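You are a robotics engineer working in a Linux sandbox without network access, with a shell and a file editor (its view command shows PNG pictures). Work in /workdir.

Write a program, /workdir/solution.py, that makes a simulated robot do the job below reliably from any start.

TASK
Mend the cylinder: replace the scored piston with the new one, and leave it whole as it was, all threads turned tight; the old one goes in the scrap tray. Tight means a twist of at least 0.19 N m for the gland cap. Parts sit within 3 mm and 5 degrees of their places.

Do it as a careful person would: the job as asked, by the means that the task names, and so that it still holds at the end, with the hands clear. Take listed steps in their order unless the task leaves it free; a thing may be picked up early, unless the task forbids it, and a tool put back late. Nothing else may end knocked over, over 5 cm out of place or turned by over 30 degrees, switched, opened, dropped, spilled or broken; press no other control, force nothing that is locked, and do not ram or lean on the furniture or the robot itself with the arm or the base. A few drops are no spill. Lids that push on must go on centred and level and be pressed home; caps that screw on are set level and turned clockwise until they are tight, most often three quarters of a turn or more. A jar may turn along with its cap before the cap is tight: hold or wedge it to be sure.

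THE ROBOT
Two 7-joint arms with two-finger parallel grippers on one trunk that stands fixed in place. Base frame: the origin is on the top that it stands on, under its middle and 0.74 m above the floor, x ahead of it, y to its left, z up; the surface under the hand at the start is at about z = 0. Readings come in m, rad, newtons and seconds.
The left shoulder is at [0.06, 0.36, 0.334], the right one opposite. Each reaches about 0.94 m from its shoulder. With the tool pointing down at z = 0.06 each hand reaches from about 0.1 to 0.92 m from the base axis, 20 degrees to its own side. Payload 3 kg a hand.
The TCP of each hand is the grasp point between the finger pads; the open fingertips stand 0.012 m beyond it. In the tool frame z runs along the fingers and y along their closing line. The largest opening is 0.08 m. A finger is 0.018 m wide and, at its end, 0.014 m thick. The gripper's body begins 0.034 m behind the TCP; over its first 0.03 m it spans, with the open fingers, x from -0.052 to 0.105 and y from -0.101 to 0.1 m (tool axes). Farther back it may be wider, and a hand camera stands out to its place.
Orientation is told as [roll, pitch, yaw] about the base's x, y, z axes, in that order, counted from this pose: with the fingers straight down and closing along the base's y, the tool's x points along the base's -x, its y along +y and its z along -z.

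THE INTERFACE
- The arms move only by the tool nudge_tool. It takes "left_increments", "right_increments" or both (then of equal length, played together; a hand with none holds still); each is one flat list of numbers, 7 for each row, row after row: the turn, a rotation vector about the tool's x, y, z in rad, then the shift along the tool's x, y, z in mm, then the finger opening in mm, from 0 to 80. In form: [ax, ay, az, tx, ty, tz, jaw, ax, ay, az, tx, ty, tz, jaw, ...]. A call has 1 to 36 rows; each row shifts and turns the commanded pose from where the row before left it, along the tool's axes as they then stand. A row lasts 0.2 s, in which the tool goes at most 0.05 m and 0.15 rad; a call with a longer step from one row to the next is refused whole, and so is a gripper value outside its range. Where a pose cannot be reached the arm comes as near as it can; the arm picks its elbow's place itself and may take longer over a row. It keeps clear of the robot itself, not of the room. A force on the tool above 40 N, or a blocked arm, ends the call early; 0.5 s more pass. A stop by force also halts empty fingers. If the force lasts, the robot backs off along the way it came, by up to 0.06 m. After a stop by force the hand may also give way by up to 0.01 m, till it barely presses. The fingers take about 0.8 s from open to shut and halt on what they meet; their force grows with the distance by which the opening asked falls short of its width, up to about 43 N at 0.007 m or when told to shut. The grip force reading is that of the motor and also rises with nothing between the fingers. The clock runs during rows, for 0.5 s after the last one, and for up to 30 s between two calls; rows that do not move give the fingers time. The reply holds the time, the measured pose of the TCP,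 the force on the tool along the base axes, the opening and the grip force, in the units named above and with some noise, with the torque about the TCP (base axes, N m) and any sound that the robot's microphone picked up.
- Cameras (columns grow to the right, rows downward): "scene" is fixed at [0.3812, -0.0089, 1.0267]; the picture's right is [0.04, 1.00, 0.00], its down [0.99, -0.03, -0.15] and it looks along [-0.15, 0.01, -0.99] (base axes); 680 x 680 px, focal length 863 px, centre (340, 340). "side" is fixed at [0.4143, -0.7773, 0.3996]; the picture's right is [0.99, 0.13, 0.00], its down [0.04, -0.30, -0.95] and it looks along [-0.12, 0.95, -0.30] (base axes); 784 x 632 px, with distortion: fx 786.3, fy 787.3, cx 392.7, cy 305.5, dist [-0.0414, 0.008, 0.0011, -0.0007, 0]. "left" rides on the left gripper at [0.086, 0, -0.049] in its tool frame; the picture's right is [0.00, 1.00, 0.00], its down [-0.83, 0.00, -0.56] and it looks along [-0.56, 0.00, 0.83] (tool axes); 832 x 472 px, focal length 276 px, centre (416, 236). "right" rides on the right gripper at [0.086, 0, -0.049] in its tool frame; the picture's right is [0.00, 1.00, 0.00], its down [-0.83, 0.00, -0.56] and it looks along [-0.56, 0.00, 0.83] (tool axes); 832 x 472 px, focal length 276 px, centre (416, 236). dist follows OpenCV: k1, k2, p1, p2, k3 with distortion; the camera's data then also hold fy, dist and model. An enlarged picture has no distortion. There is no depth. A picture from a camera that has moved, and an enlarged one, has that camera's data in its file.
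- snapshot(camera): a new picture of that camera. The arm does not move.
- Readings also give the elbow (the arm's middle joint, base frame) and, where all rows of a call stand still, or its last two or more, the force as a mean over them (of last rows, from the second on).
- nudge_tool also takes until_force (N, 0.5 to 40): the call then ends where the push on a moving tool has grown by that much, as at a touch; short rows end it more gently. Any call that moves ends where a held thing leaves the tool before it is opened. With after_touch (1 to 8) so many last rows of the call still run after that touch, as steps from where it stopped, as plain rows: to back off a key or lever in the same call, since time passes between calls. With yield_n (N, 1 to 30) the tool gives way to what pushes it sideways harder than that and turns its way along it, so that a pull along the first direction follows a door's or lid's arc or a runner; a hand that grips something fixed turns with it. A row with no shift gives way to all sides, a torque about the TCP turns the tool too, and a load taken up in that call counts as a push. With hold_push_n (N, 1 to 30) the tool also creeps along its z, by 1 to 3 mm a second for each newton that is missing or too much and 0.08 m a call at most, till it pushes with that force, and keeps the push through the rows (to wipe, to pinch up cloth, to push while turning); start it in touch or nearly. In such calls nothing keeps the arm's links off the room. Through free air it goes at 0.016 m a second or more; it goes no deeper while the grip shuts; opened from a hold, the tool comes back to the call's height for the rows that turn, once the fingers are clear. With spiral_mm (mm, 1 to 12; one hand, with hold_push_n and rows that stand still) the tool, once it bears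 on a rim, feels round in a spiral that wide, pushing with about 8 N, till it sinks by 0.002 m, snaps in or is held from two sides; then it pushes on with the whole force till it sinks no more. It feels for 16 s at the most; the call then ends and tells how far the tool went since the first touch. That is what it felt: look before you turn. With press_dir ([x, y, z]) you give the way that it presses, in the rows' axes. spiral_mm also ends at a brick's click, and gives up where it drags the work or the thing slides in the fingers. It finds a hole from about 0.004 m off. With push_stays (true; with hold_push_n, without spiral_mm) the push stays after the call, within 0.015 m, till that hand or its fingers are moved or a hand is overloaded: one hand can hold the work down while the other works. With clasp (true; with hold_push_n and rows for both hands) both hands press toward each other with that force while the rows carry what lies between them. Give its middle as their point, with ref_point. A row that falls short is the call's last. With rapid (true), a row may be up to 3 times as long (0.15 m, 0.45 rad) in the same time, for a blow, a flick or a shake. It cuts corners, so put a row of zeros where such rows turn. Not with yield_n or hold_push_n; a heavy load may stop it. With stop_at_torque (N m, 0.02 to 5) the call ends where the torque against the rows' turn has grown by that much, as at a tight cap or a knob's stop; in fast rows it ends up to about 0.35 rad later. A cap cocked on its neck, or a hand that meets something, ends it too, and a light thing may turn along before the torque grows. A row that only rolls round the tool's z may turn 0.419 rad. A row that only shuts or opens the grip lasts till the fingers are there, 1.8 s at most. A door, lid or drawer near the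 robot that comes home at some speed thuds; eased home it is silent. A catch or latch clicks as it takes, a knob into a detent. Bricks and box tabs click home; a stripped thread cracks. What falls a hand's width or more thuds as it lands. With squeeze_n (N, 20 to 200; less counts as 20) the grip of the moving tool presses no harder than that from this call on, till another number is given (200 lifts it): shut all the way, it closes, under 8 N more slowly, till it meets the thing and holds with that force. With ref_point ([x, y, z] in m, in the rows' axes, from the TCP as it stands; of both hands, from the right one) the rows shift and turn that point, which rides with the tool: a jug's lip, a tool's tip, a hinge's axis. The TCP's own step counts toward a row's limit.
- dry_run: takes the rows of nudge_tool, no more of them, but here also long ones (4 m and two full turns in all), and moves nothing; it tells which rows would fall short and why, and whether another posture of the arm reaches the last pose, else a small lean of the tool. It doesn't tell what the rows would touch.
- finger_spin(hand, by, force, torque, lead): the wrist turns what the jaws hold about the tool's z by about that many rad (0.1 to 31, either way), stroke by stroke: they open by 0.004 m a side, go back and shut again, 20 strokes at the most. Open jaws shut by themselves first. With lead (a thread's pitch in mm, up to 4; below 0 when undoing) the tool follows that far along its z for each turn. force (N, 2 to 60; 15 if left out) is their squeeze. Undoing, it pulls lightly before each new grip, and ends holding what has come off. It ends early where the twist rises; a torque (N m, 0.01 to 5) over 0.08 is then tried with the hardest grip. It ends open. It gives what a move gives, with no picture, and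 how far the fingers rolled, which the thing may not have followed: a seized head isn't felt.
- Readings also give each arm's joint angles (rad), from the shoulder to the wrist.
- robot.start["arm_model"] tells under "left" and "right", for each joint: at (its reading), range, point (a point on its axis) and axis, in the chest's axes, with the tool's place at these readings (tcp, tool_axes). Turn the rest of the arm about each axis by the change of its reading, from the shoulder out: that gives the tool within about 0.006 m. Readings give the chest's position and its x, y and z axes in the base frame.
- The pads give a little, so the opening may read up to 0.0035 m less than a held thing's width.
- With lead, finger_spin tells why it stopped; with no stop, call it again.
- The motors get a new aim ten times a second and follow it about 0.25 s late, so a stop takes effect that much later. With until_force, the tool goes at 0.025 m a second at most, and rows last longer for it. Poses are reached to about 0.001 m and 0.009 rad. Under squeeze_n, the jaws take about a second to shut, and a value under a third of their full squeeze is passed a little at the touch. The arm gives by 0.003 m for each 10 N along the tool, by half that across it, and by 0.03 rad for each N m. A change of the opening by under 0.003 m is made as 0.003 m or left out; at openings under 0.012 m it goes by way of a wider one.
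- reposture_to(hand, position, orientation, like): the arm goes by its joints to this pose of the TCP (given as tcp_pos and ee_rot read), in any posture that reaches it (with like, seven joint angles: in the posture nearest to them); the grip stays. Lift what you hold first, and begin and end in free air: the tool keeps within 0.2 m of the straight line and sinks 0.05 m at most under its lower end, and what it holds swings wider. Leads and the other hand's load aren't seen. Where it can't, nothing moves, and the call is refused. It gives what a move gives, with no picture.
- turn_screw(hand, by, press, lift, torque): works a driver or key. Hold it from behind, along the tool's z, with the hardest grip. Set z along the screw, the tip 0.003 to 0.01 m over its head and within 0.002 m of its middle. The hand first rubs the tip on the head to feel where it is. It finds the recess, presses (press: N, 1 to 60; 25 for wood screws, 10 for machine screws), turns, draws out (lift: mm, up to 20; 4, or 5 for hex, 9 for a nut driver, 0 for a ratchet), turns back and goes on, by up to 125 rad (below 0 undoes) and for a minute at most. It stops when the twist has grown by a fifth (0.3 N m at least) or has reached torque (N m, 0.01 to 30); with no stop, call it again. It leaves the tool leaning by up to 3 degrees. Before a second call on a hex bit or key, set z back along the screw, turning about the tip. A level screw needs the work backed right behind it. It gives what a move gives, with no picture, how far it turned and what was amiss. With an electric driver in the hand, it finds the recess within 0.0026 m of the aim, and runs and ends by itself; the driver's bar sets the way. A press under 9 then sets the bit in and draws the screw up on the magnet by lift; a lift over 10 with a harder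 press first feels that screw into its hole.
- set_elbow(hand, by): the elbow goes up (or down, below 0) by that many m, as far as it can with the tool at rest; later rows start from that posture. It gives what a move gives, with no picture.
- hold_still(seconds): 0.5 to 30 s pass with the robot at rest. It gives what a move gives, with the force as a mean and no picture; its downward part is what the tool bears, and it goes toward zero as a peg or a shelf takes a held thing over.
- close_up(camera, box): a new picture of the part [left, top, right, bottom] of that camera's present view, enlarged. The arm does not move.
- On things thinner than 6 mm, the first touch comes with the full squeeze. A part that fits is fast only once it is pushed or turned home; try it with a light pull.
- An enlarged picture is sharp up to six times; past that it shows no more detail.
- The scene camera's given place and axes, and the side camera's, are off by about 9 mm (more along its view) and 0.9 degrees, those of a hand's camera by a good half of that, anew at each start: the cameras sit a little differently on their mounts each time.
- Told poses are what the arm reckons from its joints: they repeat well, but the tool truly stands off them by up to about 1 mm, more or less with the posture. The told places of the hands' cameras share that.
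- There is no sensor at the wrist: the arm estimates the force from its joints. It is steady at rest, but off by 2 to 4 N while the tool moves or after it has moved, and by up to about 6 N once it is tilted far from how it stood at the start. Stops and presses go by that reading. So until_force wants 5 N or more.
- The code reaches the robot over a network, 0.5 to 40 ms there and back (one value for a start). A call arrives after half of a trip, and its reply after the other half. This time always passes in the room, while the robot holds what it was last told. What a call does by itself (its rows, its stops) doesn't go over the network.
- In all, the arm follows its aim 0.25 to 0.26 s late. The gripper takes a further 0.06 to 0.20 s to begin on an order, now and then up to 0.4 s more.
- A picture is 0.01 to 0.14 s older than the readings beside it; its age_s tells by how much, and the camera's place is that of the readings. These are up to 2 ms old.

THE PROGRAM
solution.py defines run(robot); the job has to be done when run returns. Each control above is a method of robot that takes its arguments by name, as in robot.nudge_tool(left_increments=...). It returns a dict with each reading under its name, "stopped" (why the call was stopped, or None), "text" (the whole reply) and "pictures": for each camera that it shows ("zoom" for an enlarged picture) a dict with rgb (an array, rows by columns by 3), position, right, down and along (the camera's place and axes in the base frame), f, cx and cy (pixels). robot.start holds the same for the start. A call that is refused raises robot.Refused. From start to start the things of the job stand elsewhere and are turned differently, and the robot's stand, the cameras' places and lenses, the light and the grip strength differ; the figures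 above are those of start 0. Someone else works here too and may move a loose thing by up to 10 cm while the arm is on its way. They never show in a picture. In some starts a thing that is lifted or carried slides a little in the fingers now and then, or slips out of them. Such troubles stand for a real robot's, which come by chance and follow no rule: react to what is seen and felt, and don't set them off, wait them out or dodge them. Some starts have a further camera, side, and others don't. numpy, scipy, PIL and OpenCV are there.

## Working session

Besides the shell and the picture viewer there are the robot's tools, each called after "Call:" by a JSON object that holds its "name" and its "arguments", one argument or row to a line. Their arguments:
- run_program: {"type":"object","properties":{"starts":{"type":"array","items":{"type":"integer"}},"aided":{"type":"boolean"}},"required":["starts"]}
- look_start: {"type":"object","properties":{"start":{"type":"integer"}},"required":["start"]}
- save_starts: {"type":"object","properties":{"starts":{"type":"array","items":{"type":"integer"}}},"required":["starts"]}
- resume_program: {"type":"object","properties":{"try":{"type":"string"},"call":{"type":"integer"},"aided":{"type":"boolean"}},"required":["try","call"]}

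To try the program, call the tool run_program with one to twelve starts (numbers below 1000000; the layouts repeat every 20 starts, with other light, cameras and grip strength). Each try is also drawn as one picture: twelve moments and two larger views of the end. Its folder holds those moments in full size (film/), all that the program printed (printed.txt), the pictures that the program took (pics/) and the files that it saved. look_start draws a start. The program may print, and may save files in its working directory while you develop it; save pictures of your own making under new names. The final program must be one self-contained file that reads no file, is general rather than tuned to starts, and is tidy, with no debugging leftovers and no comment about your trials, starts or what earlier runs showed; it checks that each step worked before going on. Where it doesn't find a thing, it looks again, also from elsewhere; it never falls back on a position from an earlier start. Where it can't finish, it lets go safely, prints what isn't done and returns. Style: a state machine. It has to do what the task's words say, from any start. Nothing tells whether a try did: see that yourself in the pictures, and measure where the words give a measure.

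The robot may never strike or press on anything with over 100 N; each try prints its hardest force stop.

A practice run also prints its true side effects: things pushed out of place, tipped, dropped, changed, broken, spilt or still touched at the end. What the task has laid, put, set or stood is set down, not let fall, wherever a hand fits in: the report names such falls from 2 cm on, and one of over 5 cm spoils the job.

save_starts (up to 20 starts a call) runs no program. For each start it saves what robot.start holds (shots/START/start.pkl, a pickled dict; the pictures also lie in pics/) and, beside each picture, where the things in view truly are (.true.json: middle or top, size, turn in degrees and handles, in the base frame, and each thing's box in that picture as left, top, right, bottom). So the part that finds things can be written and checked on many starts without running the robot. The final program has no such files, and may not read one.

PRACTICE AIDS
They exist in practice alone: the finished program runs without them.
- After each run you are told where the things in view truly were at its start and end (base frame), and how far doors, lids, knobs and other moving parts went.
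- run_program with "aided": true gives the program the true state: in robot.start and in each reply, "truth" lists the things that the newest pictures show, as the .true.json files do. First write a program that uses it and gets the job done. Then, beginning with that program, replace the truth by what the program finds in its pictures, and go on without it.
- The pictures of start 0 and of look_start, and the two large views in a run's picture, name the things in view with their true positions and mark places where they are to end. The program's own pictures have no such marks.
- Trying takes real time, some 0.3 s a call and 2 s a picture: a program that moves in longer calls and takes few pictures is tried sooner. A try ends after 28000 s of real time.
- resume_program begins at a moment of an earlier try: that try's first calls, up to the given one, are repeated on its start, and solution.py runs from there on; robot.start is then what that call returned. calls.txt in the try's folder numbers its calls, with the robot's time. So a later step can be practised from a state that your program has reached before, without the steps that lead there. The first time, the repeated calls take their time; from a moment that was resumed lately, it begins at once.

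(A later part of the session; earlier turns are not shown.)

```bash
            hand.open(grip.width + 0.011).to(replace(pose, yaw=hand.aim.yaw)).roll(yaw).go(free=False)
        hand.shut().go(free=False, squeeze_n=squeeze)
        if not hand.grips(grip.width):
            raise Trouble("the fingers missed the cap")

    def twist_borne(self):
        """Turn the gripped cap a little further and let go; returns the twist that it bore."""
        hand = self.hand
        hand.roll(hand.aim.yaw - 0.08, angle=0.04).wait(3).go(free=False)
        loaded = hand.read("torque")[2]
        hand.open(CAP.grips[0].width + 0.011).wait(3).go(free=False)
        return loaded - hand.read("torque")[2]


def run(robot):
    Job(robot).run()
EOF
cat > dev/dbgrun.py <<'EOF'


import time
_STATES = [s.name.lower() for s in State if s is not State.DONE]
_trace = []
CHAOS = None
def _traced(name):
    fn = getattr(Job, name)
    def call(self):
        self.robot.tag = name
        self.robot.log("==", name, "wanted", self.wanted and self.wanted.name, "cpu", round(time.process_time(), 1))
        _trace.append(name[:4])
        try:
            return fn(self)
        except Exception as e:
            self.robot.log("   XXX", repr(e)); raise
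    setattr(Job, name, call)
for _n in _STATES: _traced(_n)
_LOG = []
def _show(r):
    if isinstance(r, tuple): r = r[-1]
    if isinstance(r, Place): return f"foot {r.foot} axis {r.axis.round(2)} tilt {np.degrees(np.arccos(np.clip(r.axis[2], -1, 1))):.0f} score {r.score:.2f}"
    if isinstance(r, Option): return f"cost {r.cost:.2f} pos {r.pose.pos} yaw {r.pose.yaw:.2f} pitch {r.pose.pitch:.2f} grip {r.grip.height, r.grip.width} then {r.then and round(r.then.yaw, 2)}"
    return r
def _logged(cls, name):
    fn = getattr(cls, name)
    def call(self, *a, **k):
        r = fn(self, *a, **k)
        _LOG[0].log("   ", name, getattr(self, "name", ""), _show(r), f"centre {r.point(self.length / 2)}" if cls is Part else "")
        if name == "twist_borne": _trace.append(f"tw{r:.2f}")
        return r
    setattr(cls, name, call)
for _n in ("cap_on_cylinder", "choose", "twist_borne"): _logged(Job, _n)
for _n in ("fit_level", "fit_fallen", "fit_jointly"): _logged(Part, _n)
def run(robot):
    spy = Spy(robot); _LOG.append(spy)
    job = Job(spy)
    if CHAOS: CHAOS(job, spy)
    try:
        job.run()
    except Exception:
        import traceback
        print(traceback.format_exc()[-1200:])
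    print(" ".join(_trace), "calls", spy.n, "t", spy.last.get("t"))
EOF
./build.sh dev
cat > /tmp/b.py <<'EOF'
# offline check of the planner with a stand-in robot
import sys, pickle, time; sys.path.insert(0,'/workdir')
import os; os.chdir('/tmp')
from solution import *
import solution
class R:
    class Refused(Exception): pass
    start=pickle.load(open('/workdir/shots/3/start.pkl','rb'))
    def dry_run(s,**k): return dict(text='every row is in reach')
    def log(s,*a): print(*a)
r=R(); solution._LOG.append(r); j=Job(r)
j.fixture=Fixture(np.array([.335,-.05,0]),np.array([0,1.,0])); j.tray=Tray(np.array([.37,.17,0]),np.array([0,1.,0])); j.leaflet=Leaflet(np.array([.47,-.05,0]),heading(0.26),0.21)
j.places={CAP:Place(np.array([.196,.065,0]))}
class Stop(Exception): pass
def travel(g): raise Stop
j.travel=travel
def trial(part,place):
    t=time.time(); j.hold=None; print('--',part.name,place.foot,place.axis.round(2))
    o=j.choose(j.grips_on(part,place),part); j.hold=Hold.of(part,o.grip,place,o.pose); print('  ways',j.hold.ways_down(),round(time.time()-t,1))
    for f in ((j.scrap,) if part is OLD else (j.put_down,j.insert if part is NEW else j.seat)[:1+place.upright]):
        try: f()
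        except Stop: print('  ',round(time.time()-t,1))
trial(NEW,Place(np.array([.3225,-.158,.0199]),unit(np.array([.974,.17,-.149]))))
trial(NEW,Place(np.array([.272,-.144,.017]),unit(np.array([.62,.74,.27]))))
trial(NEW,Place(np.array([.3,-.3,.0199]),unit(np.array([.974,.17,-.149]))))
trial(NEW,Place(np.array([.276,-.196,0])))
trial(OLD,Place(np.array([.335,-.05,0.026])))
trial(OLD,Place(np.array([.3,.07,.0199]),unit(np.array([.974,.17,-.149]))))
j.places={NEW:Place(np.array([.335,-.05,0.026]))}
trial(CAP,Place(np.array([.3,-.2,0])))
trial(CAP,Place(np.array([.3,-.2,0.026]),-UP))
trial(CAP,Place(np.array([.3,-.2,0.027]),heading(1.)))
EOF
python3 /tmp/b.py 2>&1 | grep -v "^==" | cut -c1-220
```

```text
built
-- new piston [ 0.3225 -0.158   0.0199] [ 0.97  0.17 -0.15]
    choose  cost 15.22 pos [ 0.3332 -0.1561  0.0393] yaw -1.40 pitch 0.54 grip (0.011, 0.022) then None 
  ways [(10.0, 0.0, False)] 0.1
    choose  cost 12.05 pos [ 0.3748 -0.1844  0.0372] yaw -3.93 pitch 0.00 grip (0.011, 0.022) then -2.43 
   XXX Stop()
   0.5
-- new piston [ 0.272 -0.144  0.017] [0.62 0.74 0.27]
    choose  cost 13.63 pos [ 0.2788 -0.1359  0.02  ] yaw -2.27 pitch 0.70 grip (0.011, 0.036) then None 
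  ways [(np.float64(10.554582807849428), np.float64(0.2773), False), (np.float64(10.954582807849429), np.float64(0.1773), False), (np.float64(11.354582807849427), np.float64(0.0773), False)] 0.0
    choose  cost 12.45 pos [ 0.3756 -0.2     0.0197] yaw 0.00 pitch 0.28 grip (0.011, 0.036) then -3.14 
   XXX Stop()
   1.6
-- new piston [ 0.3    -0.3     0.0199] [ 0.97  0.17 -0.15]
    choose  cost 10.02 pos [ 0.3779 -0.2864  0.0145] yaw 0.17 pitch 0.00 grip (0.08, 0.014) then None 
  ways [(np.float64(10.000852578799076), np.float64(0.0004), False), (np.float64(10.002557736397229), np.float64(0.0), False)] 0.1
    choose  cost 11.76 pos [ 0.3631 -0.2231  0.0156] yaw -0.79 pitch 0.00 grip (0.08, 0.014) then -0.79 
   XXX Stop()
   1.2
-- new piston [ 0.276 -0.196  0.   ] [0. 0. 1.]
    choose  cost 0.00 pos [ 0.276 -0.196  0.08 ] yaw 0.00 pitch 0.00 grip (0.08, 0.014) then None 
  ways [(np.float64(0.0), np.float64(0.0), True)] 0.1
    choose  cost 1.66 pos [ 0.34 -0.2   0.08] yaw 0.00 pitch 0.00 grip (0.08, 0.014) then None 
   XXX Stop()
   0.5
    choose  cost 0.06 pos [ 0.335 -0.05   0.106] yaw 0.00 pitch 0.00 grip (0.08, 0.014) then None 
   XXX Stop()
   0.5
-- scored piston [ 0.335 -0.05   0.026] [0. 0. 1.]
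    choose  cost 0.06 pos [ 0.335 -0.05   0.106] yaw 0.00 pitch 0.00 grip (0.08, 0.014) then None 
  ways [(np.float64(0.0), np.float64(0.0), True)] 0.1
    choose  cost 0.00 pos [0.37  0.17  0.084] yaw 0.00 pitch 0.00 grip (0.08, 0.014) then None 
   XXX Stop()
   0.2
-- scored piston [0.3    0.07   0.0199] [ 0.97  0.17 -0.15]
    choose  cost 3.44 pos [0.3107 0.0719 0.0393] yaw -1.40 pitch 0.00 grip (0.011, 0.022) then None 
  ways [(10.0, 0.0, False)] 0.1
    choose  cost 10.00 pos [0.37   0.1344 0.0447] yaw 0.00 pitch 0.00 grip (0.011, 0.022) then None 
   XXX Stop()
   0.1
-- gland cap [ 0.3 -0.2  0. ] [0. 0. 1.]
    choose  cost 0.14 pos [ 0.3   -0.2    0.015] yaw -1.18 pitch 0.00 grip (0.015, 0.054) then None 
  ways [(np.float64(0.0), np.float64(0.0), True)] 0.0
    choose  cost 1.55 pos [ 0.18  -0.04   0.015] yaw 0.00 pitch 0.00 grip (0.015, 0.054) then None 
   XXX Stop()
   0.6
    choose  cost 1.23 pos [ 0.335  -0.05    0.0935] yaw 0.00 pitch 0.00 grip (0.015, 0.054) then None 
   XXX Stop()
   0.6
-- gland cap [ 0.3   -0.2    0.026] [-0. -0. -1.]
    choose  cost 12.52 pos [ 0.3    -0.2     0.0175] yaw -0.79 pitch 0.70 grip (0.015, 0.054) then None 
  ways [(np.float64(11.741592653589795), np.float64(-0.8708), False), (np.float64(12.141592653589793), np.float64(-0.7708), False), (np.float64(12.541592653589793), np.float64(-0.6708), False)] 0.0
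   XXX Trouble('the hand has no way to get there with the gland cap')
Traceback (most recent call last):
  File "/tmp/b.py", line 31, in <module>
    trial(CAP,Place(np.array([.3,-.2,0.026]),-UP))
    ~~~~~^^^^^^^^^^^^^^^^^^^^^^^^^^^^^^^^^^^^^^^^^
  File "/tmp/b.py", line 21, in trial
    try: f()
         ~^^
  File "/workdir/solution.py", line 1313, in call
    return fn(self)
  File "/workdir/solution.py", line 883, in put_down
    self.set_down(options, MAT, 0.04)
    ~~~~~~~~~~~~~^^^^^^^^^^^^^^^^^^^^
  File "/workdir/solution.py", line 1195, in set_down
    pose = self.choose(options, hold.part).pose
           ~~~~~~~~~~~^^^^^^^^^^^^^^^^^^^^
  File "/workdir/solution.py", line 1327, in call
    r = fn(self, *a, **k)
  File "/workdir/solution.py", line 1142, in choose
    raise Trouble(f"the hand has no way to get there with the {part.name}")
solution.Trouble: the hand has no way to get there with the gland cap
```

```bash
cd /workdir && ls -la . dev && cat build.sh && wc -l dev/p*.py && cat dev/p1*.py dev/p2*.py
```

```text
.:
total 96
drwxr-xr-x  7 agent agent  4096 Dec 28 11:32 .
drwxr-xr-x 22 root  root   4096 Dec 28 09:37 ..
-rwxr-xr-x  1 agent agent   392 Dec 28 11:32 build.sh
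drwxr-xr-x  3 agent agent  4096 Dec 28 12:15 dev
drwxr-xr-x  2 agent agent  4096 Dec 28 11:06 pics
drwxr-xr-x 37 agent agent  4096 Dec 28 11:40 runs
drwxr-xr-x 22 agent agent  4096 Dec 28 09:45 shots
-rw-r--r--  1 agent agent 64002 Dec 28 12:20 solution.py
drwxr-xr-x  3 agent agent  4096 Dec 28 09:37 start0

dev:
total 264
drwxr-xr-x 3 agent agent  4096 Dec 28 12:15 .
drwxr-xr-x 7 agent agent  4096 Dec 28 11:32 ..
-rw-r--r-- 1 agent agent  2062 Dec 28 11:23 cal.pkl
-rw-r--r-- 1 agent agent  1285 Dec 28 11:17 chroma.py
-rw-r--r-- 1 agent agent  2569 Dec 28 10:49 dbg.py
-rw-r--r-- 1 agent agent  1749 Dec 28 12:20 dbgrun.py
-rw-r--r-- 1 agent agent   903 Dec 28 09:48 e1.py
-rw-r--r-- 1 agent agent   450 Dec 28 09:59 e2.py
-rw-r--r-- 1 agent agent  1673 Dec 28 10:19 e3.py
-rw-r--r-- 1 agent agent  3600 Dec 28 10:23 e4.py
-rw-r--r-- 1 agent agent  5629 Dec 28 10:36 e5.py
-rw-r--r-- 1 agent agent  6019 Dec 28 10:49 e6.py
-rw-r--r-- 1 agent agent  1204 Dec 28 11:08 e7.py
-rw-r--r-- 1 agent agent  1266 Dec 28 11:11 e8.py
-rw-r--r-- 1 agent agent 59684 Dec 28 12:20 final.py
-rw-r--r-- 1 agent agent  2976 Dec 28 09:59 lib0.py
-rw-r--r-- 1 agent agent  4316 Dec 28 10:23 lib1.py
-rw-r--r-- 1 agent agent  5694 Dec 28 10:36 lib2.py
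-rw-r--r-- 1 agent agent  2665 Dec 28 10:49 mock.py
-rw-r--r-- 1 agent agent   648 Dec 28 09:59 mont.py
-rw-r--r-- 1 agent agent  1442 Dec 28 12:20 p1_head.py
-rw-r--r-- 1 agent agent  7215 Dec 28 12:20 p2_motion.py
-rw-r--r-- 1 agent agent  2195 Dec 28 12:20 p3_room.py
-rw-r--r-- 1 agent agent  4748 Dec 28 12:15 p4_sight.py
-rw-r--r-- 1 agent agent  6445 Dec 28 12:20 p5_parts.py
-rw-r--r-- 1 agent agent  8598 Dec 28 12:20 p6_things.py
-rw-r--r-- 1 agent agent 29041 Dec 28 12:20 p7_job.py
-rw-r--r-- 1 agent agent   346 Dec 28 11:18 t1.py
-rw-r--r-- 1 agent agent   661 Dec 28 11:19 t2.py
-rw-r--r-- 1 agent agent  1454 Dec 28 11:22 t3.py
-rw-r--r-- 1 agent agent  1969 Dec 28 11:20 t4.py
-rw-r--r-- 1 agent agent  1085 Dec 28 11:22 t5.py
-rw-r--r-- 1 agent agent  1238 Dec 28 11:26 t6.py
drwxr-xr-x 2 agent agent  4096 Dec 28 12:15 v1
-rw-r--r-- 1 agent agent   750 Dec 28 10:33 vm.py
-rw-r--r-- 1 agent agent  2959 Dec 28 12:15 vt.py
#!/bin/bash
cd /workdir
cat dev/p1_head.py dev/p2_motion.py dev/p3_room.py dev/p4_sight.py dev/p5_parts.py dev/p6_things.py dev/p7_job.py > dev/final.py
if [ "$1" = dev ]; then cat dev/final.py dev/dbg.py dev/dbgrun.py ${2:+dev/$2} > solution.py; else cp dev/final.py solution.py; fi
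python3 -c "import ast;ast.parse(open('solution.py').read())" && python3 -c "import solution" && echo built
   52 dev/p1_head.py
  175 dev/p2_motion.py
   45 dev/p3_room.py
   95 dev/p4_sight.py
  130 dev/p5_parts.py
  176 dev/p6_things.py
  588 dev/p7_job.py
 1261 total
"""Replace the scored piston of a clamped cylinder, with the left arm and its hand camera.

The job is a state machine (class Job). After every step, and after anything that goes wrong, it
looks the table over and picks the next step from what it sees. Lengths are in m and angles in rad.
"""
from dataclasses import dataclass, field, replace
from enum import Enum, auto

import cv2
import numpy as np
from scipy.optimize import least_squares, minimize
from scipy.spatial import KDTree
from scipy.spatial.transform import Rotation

UP = np.array([0.0, 0.0, 1.0])


class Trouble(Exception):
    """A step did not work."""


def at(point, z):
    """The point straight above or below `point` at height z."""
    return np.array([point[0], point[1], z])


def apart(first, second):
    """The level distance between points."""
    return np.linalg.norm((first - second)[..., :2], axis=-1)


def unit(vector):
    return vector / max(np.linalg.norm(vector), 1e-12)


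def heading(angle):
    return np.array([np.cos(angle), np.sin(angle), 0.0])


def across(axis):
    """Two unit vectors at right angles to an axis and to each other."""
    first = unit(np.cross(axis, [1.0, 0, 0] if abs(axis[0]) < 0.8 else [0, 1.0, 0]))
    return first, np.cross(axis, first)


def turn(vector):
    """The matrix of a rotation vector."""
    return Rotation.from_rotvec(vector).as_matrix()


def wrap(angle):
    return (angle + np.pi) % (2 * np.pi) - np.pi


# ---------------------------------------------------------------- the arms

FINGERS_DOWN = np.diag([-1.0, 1.0, -1.0])
ROW_SHIFT, ROW_TURN, ROW_ROLL, CALL_ROWS = 0.04, 0.14, 0.4, 36
WIDE_OPEN = 0.08


@dataclass
class Pose:
    """A TCP pose: a yaw that counts whole turns, then a lean of the wrist (its direction times its angle)."""
    pos: np.ndarray
    yaw: float = 0.0
    lean: np.ndarray = field(default_factory=lambda: np.zeros(2))

    @classmethod
    def pitched(cls, pos, yaw, pitch):
        """A pose that leans about the fingers' closing line; above 0 the camera is on the upper side."""
        return cls(np.array(pos, float), yaw, pitch * heading(yaw)[:2])

    @classmethod
    def from_axes(cls, pos, axes, near_yaw):
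        back = -axes[:, 2]
        lean = unit(back[:2]) * np.arctan2(np.hypot(*back[:2]), back[2])
        level = turn([lean[1], -lean[0], 0]) @ axes @ FINGERS_DOWN
        return cls(np.array(pos, float), near_yaw + wrap(np.arctan2(level[1, 0], level[0, 0]) - near_yaw), lean)

    @property
    def axes(self):
        return turn([-self.lean[1], self.lean[0], 0]) @ turn(self.yaw * UP) @ FINGERS_DOWN

    @property
    def pitch(self):
        return self.lean @ heading(self.yaw)[:2]

    def height(self, z):
        return replace(self, pos=at(self.pos, z))

    def shifted(self, shift):
        return replace(self, pos=self.pos + shift)

    def toward(self, other, part):
        return Pose(self.pos + part * (other.pos - self.pos), self.yaw + part * (other.yaw - self.yaw),
                    self.lean + part * (other.lean - self.lean))

    def gap(self, other):
        """The distance and (at most) the angle to another pose."""
        return (np.linalg.norm(other.pos - self.pos),
                abs(other.yaw - self.yaw) + np.linalg.norm(other.lean - self.lean))


def rows_between(start, goal, jaw, shift=ROW_SHIFT, angle=ROW_TURN):
    """The rows of nudge_tool that lead straight from one pose to another."""
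    distance, turning = start.gap(goal)
    count = int(np.ceil(max(distance / shift, turning / angle) - 1e-9))
    poses = [start] + [start.toward(goal, (i + 1) / count) for i in range(count)]
    return [[*Rotation.from_matrix(a.axes.T @ b.axes).as_rotvec(), *(a.axes.T @ (b.pos - a.pos) * 1000), jaw * 1000]
            for a, b in zip(poses, poses[1:])]


class Hand:
    """One arm. Moves are queued with to, roll, open, shut and wait, and played by go."""

    def __init__(self, robot, side):
        self.robot, self.side, self.readings = robot, side, robot.start
        model = robot.start["arm_model"][side]
        self.shoulder = np.array(robot.start["chest position"]) + model["point"][0]
        self.wrist_sign = np.sign(model["axis"][6][2])
        self.wrist_range = np.sort(self.wrist_sign * np.array(model["range"][6]))
        self.queue, self.aim, self.jaw = [], self.pose, WIDE_OPEN

    def read(self, name):
        return self.readings[f"{self.side}_{name}"]

    def bearing(self, pos):
        return np.arctan2(pos[1] - self.shoulder[1], pos[0] - self.shoulder[0])

    @property
    def wrist(self):
        return self.wrist_sign * self.read("joint angles")[6]

    @property
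    def pose(self):
        """The measured pose."""
        pos, axes = self.read("tcp_pos"), Rotation.from_euler("xyz", self.read("ee_rot")).as_matrix() @ FINGERS_DOWN
        return Pose.from_axes(pos, axes, self.bearing(pos) + self.wrist)

    def yaw_range(self, pos=None):
        """The yaws that the last joint allows: here by its reading, elsewhere by the arm's bearing."""
        return (self.aim.yaw - self.wrist if pos is None else self.bearing(pos)) + self.wrist_range + [0.33, -0.3]

    def grips(self, width):
        return self.jaw == 0 and abs(self.read("opening") - width) < 0.004

    def to(self, *goals, shift=ROW_SHIFT):
        for goal in goals:
            self.queue += rows_between(self.aim, goal, self.jaw, shift)
            self.aim = goal
        return self

    def roll(self, yaw, rise=0.0, angle=ROW_ROLL):
        """Turn about the upright tool's z alone; `rise` follows a thread."""
        goal = replace(self.aim.shifted(rise * UP), yaw=yaw)
        self.queue += rows_between(self.aim, goal, self.jaw, angle=angle)
        self.aim = goal
        return self

    def open(self, width):
        changed, self.jaw = width != self.jaw, width
        return self.wait(int(changed))

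    def shut(self):
        return self.open(0.0)

    def wait(self, rows=1):
        self.queue += [[0] * 6 + [self.jaw * 1000]] * rows
        return self

    def increments(self, rows):
        return {f"{self.side}_increments": [round(float(number), 6) for row in rows for number in row]}

    def play(self, **options):
        """Play the queue; returns why it was stopped, if it was."""
        rows, self.queue = self.queue, []
        for first in range(0, len(rows), CALL_ROWS):
            self.readings = self.robot.nudge_tool(**self.increments(rows[first:first + CALL_ROWS]), **options)
            if self.readings["stopped"]:
                return self.readings["stopped"]
        return None

    def check_arrival(self, stopped):
        distance, angle = self.pose.gap(self.aim)
        if stopped or distance > 0.006 or angle > 0.08:
            raise Trouble(stopped or "the arm fell short")

    def go(self, free=True, **options):
        """Play the queue to its end. In free air the readings also correct the reckoned aim."""
        self.check_arrival(self.play(**options))
        if free:
            self.aim = replace(self.aim.toward(self.pose, 0.15), pos=self.aim.toward(self.pose, 0.35).pos)

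    def feel(self, pos, force=7.0):
        """Go slowly and straight toward a point; returns whether something was touched on the way."""
        start, way = self.aim, unit(pos - self.aim.pos)
        stopped = self.to(replace(start, pos=pos), shift=0.005).play(until_force=force)
        if stopped and "as much as was asked" in stopped:
            self.aim = start.shifted(way * ((self.pose.pos - start.pos) @ way))
            return True
        self.check_arrival(stopped)
        return False

    def spiral(self, radius):
        """Press down and feel round for the hole."""
        down = [float(x) for x in self.aim.axes.T @ -UP]
        self.wait(9).play(hold_push_n=10, spiral_mm=radius * 1000, press_dir=down)
        self.aim = self.pose

    def screw(self, yaw, rise, angle, torque):
        """Roll till the twist has grown by `torque`; returns whether it has."""
        stopped = self.roll(yaw, rise, angle).play(stop_at_torque=torque)
        if stopped and "torque grew" in stopped:
            self.aim = self.pose
            return True
        self.check_arrival(stopped)
        return False

    def reaches(self, *poses):
        """Whether the arm can go through these poses, clear of the robot itself."""
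        rows = [row for start, goal in zip((self.aim,) + poses, poses)
                for row in rows_between(start, goal, self.jaw, shift=0.15, angle=0.6)]
        try:
            return not rows or "every row is in reach" in self.robot.dry_run(**self.increments(rows))["text"]
        except self.robot.Refused:
            return False
```

```bash
cd /workdir && cat dev/p3*.py dev/p4*.py
```

```text
# ---------------------------------------------------------------- room for the hand

def hand_boxes(width, jaw):
    """Corner pairs in the tool frame, for either side of it: the room that the fingertips and the fingers
    sweep when they shut from `jaw` to `width`, then the gripper's body, the camera and the wrist."""
    return np.array([[[-0.009, width / 2, -0.012], [0.009, jaw / 2 + 0.016, 0.012]],
                     [[-0.012, width / 2, -0.034], [0.012, jaw / 2 + 0.03, -0.012]],
                     [[-0.052, -0.103, -0.11], [0.035, 0.103, -0.034]],
                     [[0.03, -0.035, -0.11], [0.106, 0.035, -0.034]],
                     [[-0.07, -0.07, -0.17], [0.07, 0.07, -0.11]],
                     [[-0.11, -0.11, -0.3], [0.11, 0.11, -0.17]]])


OPEN_HAND, FINGERS, BODY = hand_boxes(0, WIDE_OPEN), slice(0, 2), slice(2, None)


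def heights_of(boxes, pose):
    """How high each of the hand's boxes is above the table."""
    x, y, z = pose.axes[2]
    return pose.pos[2] + (boxes * [x, -abs(y), z]).min(axis=1).sum(axis=1)


def clearances(boxes, pose, obstacles):
    """The least distance from each of the hand's boxes to the obstacle points."""
    local = (obstacles - pose.pos) @ pose.axes
    local[:, 1] = np.abs(local[:, 1])
    outside = np.maximum(boxes[:, None, 0] - local, local - boxes[:, None, 1]).clip(0)
    return np.sqrt(np.einsum("ijk,ijk->ij", outside, outside).min(axis=1))


def tube_points(foot, axis, radius, low, high, spacing=0.012):
    """Points all round a cylinder."""
    first, second = across(axis)
    angles = np.linspace(0, 2 * np.pi, max(8, int(2 * np.pi * radius / spacing)), endpoint=False)
    ring = radius * (np.outer(np.cos(angles), first) + np.outer(np.sin(angles), second))
    heights = np.linspace(low, high, 1 + int(np.ceil((high - low) / spacing)))
    return (foot + ring[None] + heights[:, None, None] * axis).reshape(-1, 3)


def sheet_points(corner, first, second, spacing=0.015):
    """Points all over a parallelogram."""
    a, b = (np.linspace(0, 1, 2 + int(np.linalg.norm(edge) / spacing)) for edge in (first, second))
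    return (corner + a[:, None, None] * first + b[None, :, None] * second).reshape(-1, 3)


# ---------------------------------------------------------------- pictures

MAT, BRASS, RED, BLUE, PALE, DARK, BROWN = np.eye(7, dtype=np.float32)


def ramp(values, low, high):
    return np.clip((values - low) / (high - low), 0, 1)


def log_colours(rgb):
    """Redness and blueness against green, and brightness, all as logarithms."""
    red, green, blue = cv2.split(np.log(cv2.GaussianBlur(rgb.astype(np.float32), (0, 0), 0.8) + 6))
    return np.dstack([red - green, blue - green, green])


def sort_colours(rgb, mat):
    """How much each pixel belongs to each colour. The mat's own colour stands for the light."""
    redness, blueness, brightness = cv2.split(log_colours(rgb) - mat)
    green = 1 - ramp(np.hypot(redness, blueness), 0.09, 0.17)
    red = ramp(redness, 0.6, 0.9)
    brass = ramp(-blueness, 0.14, 0.32) * (1 - red)
    blue = ramp(blueness - redness, 0.12, 0.32)
    plain = np.clip(1 - green - red - brass - blue, 0, 1)
    shade = np.median(brightness[green > 0.5]) if green.mean() > 0.05 else 0.0
    light = ramp(brightness - shade, -0.25, 0.05)
    pale, dark, warm = plain * light, plain * (1 - light), ramp(redness - blueness, 0.2, 0.32)
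    return np.dstack([green, brass, red, blue, pale, dark * (1 - warm), dark * warm]).astype(np.float32)


class View:
    """A picture sorted into colours, with the place of its camera."""

    def __init__(self, picture, mat, mount):
        self.colours = sort_colours(picture["rgb"], mat)
        self.focus, self.centre = picture["f"], np.array([picture["cx"], picture["cy"]]) - 0.5
        self.told_eye = np.array(picture["position"])
        self.told_axes = np.column_stack([unit(np.array(picture[key])) for key in ("right", "down", "along")])
        self.eye, self.axes = self.mounted(mount)

    def mounted(self, mount):
        """The camera's place and axes, if it sits off its told place by this shift and turn."""
        return self.told_eye + self.told_axes @ mount[:3], self.told_axes @ turn(mount[3:])

    def project(self, points):
        local = (points - self.eye) @ self.axes
        return self.centre + self.focus * local[..., :2] / np.maximum(local[..., 2:], 0.01)

    def on_level(self, pixels, z):
        """The points at height z that these pixels show."""
        flat_rays = (np.asarray(pixels, float) - self.centre) / self.focus
        rays = flat_rays @ self.axes[:, :2].T + self.axes[:, 2]
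        return self.eye + rays * (z - self.eye[2]) / np.minimum(rays[..., 2:], -0.05)

    def outlines(self, colour, least):
        """The outlines of the patches of a colour that have at least so many pixels, largest first."""
        mask = np.uint8(self.colours @ colour > 0.5)
        outlines = cv2.findContours(mask, cv2.RETR_EXTERNAL, cv2.CHAIN_APPROX_NONE)[0]
        return sorted((o[:, 0] for o in outlines if cv2.contourArea(o) >= least), key=cv2.contourArea, reverse=True)

    def blobs(self, colour, radius):
        """The middles of blobs of a colour and about this radius on the table, clearest first."""
        share, size = self.colours @ colour, radius * self.focus / self.eye[2]
        response = cv2.GaussianBlur(share, (0, 0), 0.5 * size) - cv2.GaussianBlur(share, (0, 0), 1.4 * size)
        peaks = (response == cv2.dilate(response, np.ones((int(size) | 1,) * 2))) & (response > 0.12)
        return np.argwhere(peaks)[np.argsort(-response[peaks]), ::-1]

    def share(self, colour, points):
        """The share of these points that show a colour; those outside the picture do not."""
        pixels = np.float32(self.project(points))[None]
        return cv2.remap(self.colours @ colour, pixels, None, cv2.INTER_LINEAR).mean()


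class Camera:
    """A hand's camera, with what has been learnt of its light and its mount."""

    def __init__(self, robot, name):
        self.robot, self.name = robot, name
        self.mat, self.mount = None, np.zeros(6)

    def look(self):
        picture = self.robot.snapshot(camera=self.name)["pictures"][self.name]
        if self.mat is None:
            upper_half = picture["rgb"][:len(picture["rgb"]) // 2]
            self.mat = np.median(log_colours(upper_half), axis=(0, 1))
        return View(picture, self.mat, self.mount)

    def zoom(self, view, point, radius):
        """An enlarged picture of what lies round a point in the present view."""
        size = np.array(view.colours.shape[1::-1])
        half = int(np.clip(radius * view.focus / np.linalg.norm(point - view.eye), 40, size[1] / 2))
        middle = np.clip(view.project(point), half, size - half).astype(int)
        box = [int(edge) for edge in (*(middle - half), *(middle + half))]
        return View(self.robot.close_up(camera=self.name, box=box)["pictures"]["zoom"], self.mat, self.mount)
```

```bash
cd /workdir && cat dev/p5*.py dev/p6*.py
```

```text
# ---------------------------------------------------------------- matching round parts to pictures
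# A profile lists (radius, height, colour of the surface that leads there) from a part's foot up, in mm.
# A colour of full weight must not show round its surface; one of less weight may.

ANY = np.zeros(7, np.float32)
STEEL, RUST, TAR = PALE + 0.8 * (DARK + BROWN) + 0.2 * MAT, BROWN + 0.6 * (DARK + BRASS), DARK + 0.9 * BROWN
CAP_BODY = ((0, 0, ANY), (26.9, 0, BRASS), (26.9, 22, BRASS), (10, 25, BRASS), (8, 28, TAR))
CAP_ALONE = CAP_BODY + ((0, 28, ANY),)
CAP_ON_ROD = CAP_BODY + ((7.2, 28, ANY), (7.2, 45, ANY), (0, 46, ANY))
OLD_TIP = ((7, 70, ANY), (7, 83.5, ANY), (7.2, 83.5, RED), (7.2, 93, RED), (5.7, 94.3, RED), (0, 94.3, RED))
OLD_PISTON = ((0, 0, ANY), (18, 0, RUST), (18, 22, RUST), (9, 22, RUST), (7, 24, TAR), (7, 83.5, TAR)) + OLD_TIP[2:]
NEW_HEAD = ((0, 0, ANY), (18, 0, ANY), (18, 4.7, ANY), (18, 8.7, BLUE), (18, 12.2, ANY), (18, 18.4, BRASS), (18, 20.5, ANY))
NEW_UPRIGHT = NEW_HEAD + ((17, 21.7, PALE), (7, 21.7, PALE), (7, 92.5, ANY), (5.5, 94.3, ANY), (0, 94.3, PALE))
NEW_TILTED = NEW_HEAD + ((17, 21.7, ANY), (7, 21.7, STEEL), (7, 92.5, STEEL), (5.5, 94.3, ANY), (0, 94.3, ANY))
CIRCLE = np.exp(2j * np.pi * np.arange(32) / 32)


@dataclass
class Place:
    """Where a round part is: the middle of its foot, its axis, and how well the pictures bear that out."""
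    foot: np.ndarray
    axis: np.ndarray = field(default_factory=UP.copy)
    score: float = 0.0

    @property
    def tilted(self):
        return bool(abs(self.axis[2]) < 0.975)

    @property
    def upright(self):
        return bool(self.axis[2] > 0.997)

    @property
    def heading(self):
        return np.arctan2(self.axis[1], self.axis[0])

    def point(self, height):
        return self.foot + height * self.axis


def paint(view, profile, place):
    """Paint a part as the view would show it: surface n as n, the margin round it as n + len(profile).

    Returns the painted window, where that lies in the picture, and how much of the part is in the picture.
    """
    radii, heights = np.array([knot[:2] for knot in profile]).T / 1000
    first, second = across(place.axis)
    circle = np.outer(CIRCLE.real, first) + np.outer(CIRCLE.imag, second)
    rings = view.project(place.point(heights[:, None, None]) + radii[:, None, None] * circle)
    margin = int(np.clip(0.0025 * view.focus / np.linalg.norm(place.foot - view.eye), 2, 30))
    size = view.colours.shape[1::-1]
    low = np.clip(rings.min(axis=(0, 1)) - margin - 1, 0, np.subtract(size, 1)).astype(int)
    high = np.clip(rings.max(axis=(0, 1)) + margin + 2, low + 1, size).astype(int)
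    labels = np.zeros((high - low)[::-1], np.uint8)
    inside = ((rings >= 0) & (rings < size)).all(axis=2).mean()
    rings = np.int32(np.round((rings - low) * 16))
    eye_height = (view.eye - place.foot) @ place.axis
    far_first = sorted(range(1, len(profile)), reverse=True,
                       key=lambda n: (abs(heights[n - 1] + heights[n] - 2 * eye_height), max(radii[n - 1], radii[n])))
    hulls = {n: cv2.convexHull(rings[n - 1:n + 1].reshape(-1, 2)) for n in far_first}
    for n in far_first:
        cv2.polylines(labels, [hulls[n]], True, n + len(profile), 2 * margin, shift=4)
    for n in far_first:
        cv2.fillConvexPoly(labels, hulls[n], n, shift=4)
    return labels, (slice(low[1], high[1]), slice(low[0], high[0])), inside


def match(view, profile, place):
    """From 0 to 1: how far the part's surfaces show their colours, and the margins round them do not."""
    labels, window, inside = paint(view, profile, place)
    colours = np.array([knot[2] for knot in profile])
    wanted = np.vstack([colours, (colours < 1) * colours.any(axis=1, keepdims=True)])
    painted = labels > 0
    labels = labels[painted]
    agreement = np.einsum("ij,ij->i", view.colours[window][painted], wanted[labels])
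    counts = np.bincount(labels, minlength=len(wanted)) * wanted.any(axis=1)
    means = (np.bincount(labels, agreement, len(wanted)) / np.maximum(counts, 1)).reshape(2, -1)
    weights = np.sqrt(counts).reshape(2, -1)
    if weights.sum(axis=1).min() < 5:
        return 0.0
    surfaces = np.exp(np.average(np.log(0.03 + 0.97 * means[0]), weights=weights[0]))
    return min(1, inside + 0.1) * surfaces * np.average(means[1], weights=weights[1])


def fit(views, profile, guess, shifts, turns=(), pivot=0.0):
    """The best match near a guess. The part may move along `shifts` and turn about `turns`, at height `pivot`."""
    def moved(amounts):
        axis = turn(amounts[len(shifts):] @ np.reshape(turns, (-1, 3))) @ guess.axis
        return Place(guess.point(pivot) + amounts[:len(shifts)] @ np.array(shifts) - pivot * axis, axis)

    def misfit(amounts):
        return -np.mean([match(view, profile, moved(amounts)) for view in views])

    best = np.zeros(len(shifts) + len(turns))
    for step in (1.0, -0.3) if len(best) < 5 else (1.0, -0.7, 0.3):
        simplex = np.vstack([best, best + step * np.eye(len(best))])
        result = minimize(misfit, best, method="Nelder-Mead",
                          options=dict(initial_simplex=simplex, xatol=0.02, fatol=1.0, maxfev=50 * len(best)))
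        best = result.x
    return replace(moved(best), score=-result.fun)


def sideways(step=0.004):
    """Shifts for a part whose height is known."""
    return step * np.eye(3)[:2]


def anyways(view, point):
    """Shifts for a part that may be anywhere: across the line of sight, and along it."""
    sight = point - view.eye
    return np.vstack([0.02 * np.linalg.norm(sight) * np.array(across(unit(sight))), 0.04 * sight])


def calibrate(sightings, height):
    """The camera's mount and the place of a fixed point of known height, from (view, point as seen) pairs."""
    def misses(unknown):
        mount, point = unknown[:6], at(unknown[6:], height)
        rows = [mount[:3] / 0.007, mount[3:] / 0.01]
        for view, seen in sightings:
            eye, axes = view.mounted(mount)
            sight = (seen - view.eye) @ view.axes
            miss = (point - eye) @ axes - sight
            along = miss @ unit(sight)
            rows += [(miss - along * unit(sight)) / 0.0004, [along / (0.025 * np.linalg.norm(sight))]]
        return np.concatenate(rows)

    result = least_squares(misses, np.r_[np.zeros(6), sightings[-1][1][:2]], x_scale=0.001)
    return result.x[:6], at(result.x[6:], height), np.abs(result.fun[6:]).max()


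# ---------------------------------------------------------------- the things on the table

@dataclass
class Oblong:
    """A thing with a rectangular outline of one colour."""
    middle: np.ndarray
    along: np.ndarray

    @classmethod
    def find(cls, view, near=None):
        for outline in view.outlines(cls.COLOUR, 1000):
            middle, size, angle = cv2.minAreaRect(np.float32(view.on_level(outline, cls.OUTLINE_HEIGHT)[:, :2] * 1000))
            middle, excess = at(middle, 0) / 1000, np.sort(size) / 1000 - [cls.WIDTH, cls.LENGTH]
            if excess.min() > -0.015 and excess.max() < 0.05 and (near is None or apart(middle, near) < 0.03):
                return cls(middle, heading(np.radians(angle + 90 * (size[1] > size[0]))))
        return None

    def spans(self, point):
        """Whether a point is over it, or nearly so."""
        offset = np.abs((point - self.middle) @ np.column_stack([self.along, np.cross(UP, self.along)]))
        return (offset < np.array([self.LENGTH, self.WIDTH]) / 2 + 0.015).all()

    def point(self, along, across_it, z=0.0):
        return at(self.middle + along * self.along + across_it * np.cross(UP, self.along), z)


class Tray(Oblong):
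    COLOUR, LENGTH, WIDTH, HEIGHT, OUTLINE_HEIGHT, FLOOR = RED, 0.16, 0.12, 0.035, 0.021, 0.004

    def loaded(self, view):
        """Whether something dark is in it."""
        inside = [self.point(a, b, 0.015) for a in np.linspace(-0.06, 0.06, 40) for b in np.linspace(-0.04, 0.04, 27)]
        return view.share(DARK + BROWN, np.array(inside)) > 0.02

    def points(self):
        corners = [self.point(a * self.LENGTH / 2, b * self.WIDTH / 2) for a, b in ((1, 1), (-1, 1), (-1, -1), (1, -1))]
        return np.vstack([sheet_points(corners[i], corners[i - 1] - corners[i], self.HEIGHT * UP) for i in range(4)])


class Fixture(Oblong):
    """The plate with the cylinder clamped in its middle."""
    COLOUR, LENGTH, WIDTH, OUTLINE_HEIGHT = DARK, 0.136, 0.104, 0.01
    # half length, half width and top of the plate, the flange, the clamps and the two ports
    BLOCKS = ((0.068, 0.052, 0.014), (0.035, 0.035, 0.026), (0.056, 0.009, 0.037), (0.008, 0.038, 0.047), (0.008, 0.038, 0.07))
    BARREL_RADIUS, RIM = 0.024, 0.089

    def points(self):
        tops = [sheet_points(self.point(-a, -b, top), 2 * a * self.along, 2 * b * np.cross(UP, self.along), 0.011)
                for a, b, top in self.BLOCKS]
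        return np.vstack(tops + [tube_points(self.middle, UP, self.BARREL_RADIUS, 0.03, self.RIM)])


@dataclass
class Leaflet:
    """The tent of instructions, known by the foot of the page that faces the robot."""
    foot: np.ndarray
    behind: np.ndarray
    reach: float
    WIDTH, HEIGHT, RUN = 0.42, 0.265, 0.13

    @classmethod
    def find(cls, view):
        points = view.on_level(np.vstack(view.outlines(PALE, 2000) + [np.zeros((0, 2))]), 0)
        points = points[(points[:, 0] > 0.3) & (points[:, 0] < 0.61) & (np.abs(points[:, 1]) < 0.55)]
        edge = points[:0]
        for angle in np.radians(np.arange(-45, 46)):
            depths = points @ heading(angle)
            counts, limits = np.histogram(depths, np.arange(-0.2, 1, 0.002))
            on_line = np.abs(depths - limits[np.convolve(counts, np.ones(3), "same").argmax()] - 0.001) < 0.003
            if on_line.sum() > len(edge):
                edge, behind = points[on_line], heading(angle)
        if len(edge) < 50:
            return None
        along = np.cross(UP, behind)
        low, high = np.percentile(edge @ along, [1, 99])
        foot = behind * np.mean(edge @ behind) + along * (low + high) / 2
        return cls(foot, behind, max(cls.WIDTH - (high - low) / 2, (high - low) / 2))

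    def points(self):
        half = self.reach * np.cross(UP, self.behind)
        return sheet_points(self.foot - half, 2 * half, self.RUN * self.behind + self.HEIGHT * UP)

    def covers(self, view, pixels):
        """Which of these pixels show the page."""
        page = cv2.convexHull(np.float32(view.project(self.points())))
        return np.array([cv2.pointPolygonTest(page, (float(u), float(v)), False) > 0 for u, v in pixels], bool)


@dataclass(frozen=True)
class Grip:
    """Where the fingers close on a part: across its axis or, `aside` from that, on two end faces."""
    height: float
    width: float
    aside: float = 0.0

    @property
    def jaw(self):
        return self.width + 0.016

    @property
    def boxes(self):
        return hand_boxes(self.width, self.jaw)


@dataclass(frozen=True, eq=False)
class Part:
    """A loose round part."""
    name: str
    upright: tuple      # its profile as it shows when it stands
    tilted: tuple       # and when it does not
    colour: np.ndarray  # of the blob that its thick end makes in a picture
    sure: float         # the score from which one picture shows that it stands
    blind: float        # within this angle from its axis, too little of it shows to know it by
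    radius: float       # of its thick end
    length: float
    droop: float        # of its axis when it lies on its side
    steady: float       # the tilt from which it surely comes to stand by itself
    grips: tuple        # the first is the one to fit it with
    MIDDLE = 0.013      # the height of the thick end's middle

    def profile(self, place):
        return self.tilted if place.tilted else self.upright

    def points(self, place):
        return np.vstack([tube_points(place.foot, place.axis, self.radius, 0, 0.024),
                          tube_points(place.foot, place.axis, 0.007, 0, self.length)])

    def worth(self, view, place):
        """The score of a match, less if the part is seen end on."""
        side_on = np.linalg.norm(np.cross(place.axis, unit(place.foot - view.eye)))
        return place.score * (1 if side_on >= self.blind else side_on / self.blind)

    def fit_level(self, view, guess):
        """Match it resting as in the guess, but shifted or, if it is tilted, turned."""
        return fit([view], self.profile(guess), guess, sideways(), [0.1 * UP] * guess.tilted, self.MIDDLE)

    def fit_free(self, views, guess):
        shifts, turns = anyways(views[0], guess.foot) / 2, 0.2 * np.array(across(guess.axis))
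        return fit(views, self.profile(guess), guess, shifts, turns, self.MIDDLE)

    def fit_fallen(self, view, pixel):
        """Match it resting anyhow, with its thick end near this pixel."""
        guesses = [seen_at(view, pixel, self.radius, axis) for axis in ALL_AXES]
        guesses = [replace(guess, score=match(view, self.profile(guess), guess)) for guess in guesses]
        guesses.sort(key=lambda guess: -self.worth(view, guess))
        distinct = [guess for n, guess in enumerate(guesses) if all(guess.axis @ other.axis < 0.7 for other in guesses[:n])]
        return max((self.fit_free([view], guess) for guess in distinct[:3]), key=lambda place: self.worth(view, place))

    def fit_jointly(self, views, places):
        """Match it in several views at once, from the places that they gave one by one."""
        sights = [unit(place.point(self.MIDDLE) - view.eye) for view, place in zip(views, places)]
        flats = [np.eye(3) - np.outer(sight, sight) for sight in sights]
        middle = np.linalg.solve(sum(flats), sum(flat @ view.eye for flat, view in zip(flats, views)))
        best = max((self.fit_free(views, Place(middle - self.MIDDLE * place.axis, place.axis)) for place in places),
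                   key=lambda place: place.score)
        if best.upright:
            best.axis = UP
        lowest = self.points(best)[:, 2].min()
        return replace(best, foot=best.foot - UP * lowest * (lowest < 0.003))


PISTON = dict(sure=0.65, blind=0.2, radius=0.018, length=0.094, droop=0.15, steady=0.24, grips=(
    Grip(0.08, 0.014), Grip(0.058, 0.014), Grip(0.037, 0.014), Grip(0.011, 0.036), Grip(0.011, 0.022, aside=0.021)))
OLD = Part("scored piston", OLD_PISTON, OLD_PISTON, BROWN, **PISTON)
NEW = Part("new piston", NEW_UPRIGHT, NEW_TILTED, PALE + 6 * BLUE, **PISTON)
CAP = Part("gland cap", CAP_ALONE, CAP_ALONE, BRASS, sure=0.87, blind=0.0, radius=0.027, length=0.028, droop=0.0,
           steady=0.6, grips=(Grip(0.015, 0.054), Grip(0.012, 0.024, aside=0.024)))
ALL_AXES = [UP, -UP] + [heading(angle) * np.cos(rise) + UP * np.sin(rise)
                        for rise in (-0.15, 0.3, 0.9) for angle in np.arange(16) * np.pi / 8]


def seen_at(view, pixel, z, axis=UP):
    """The place of a part whose thick end's middle shows in this pixel and is at height z."""
    return Place(view.on_level(pixel, z) - Part.MIDDLE * axis, axis)
```

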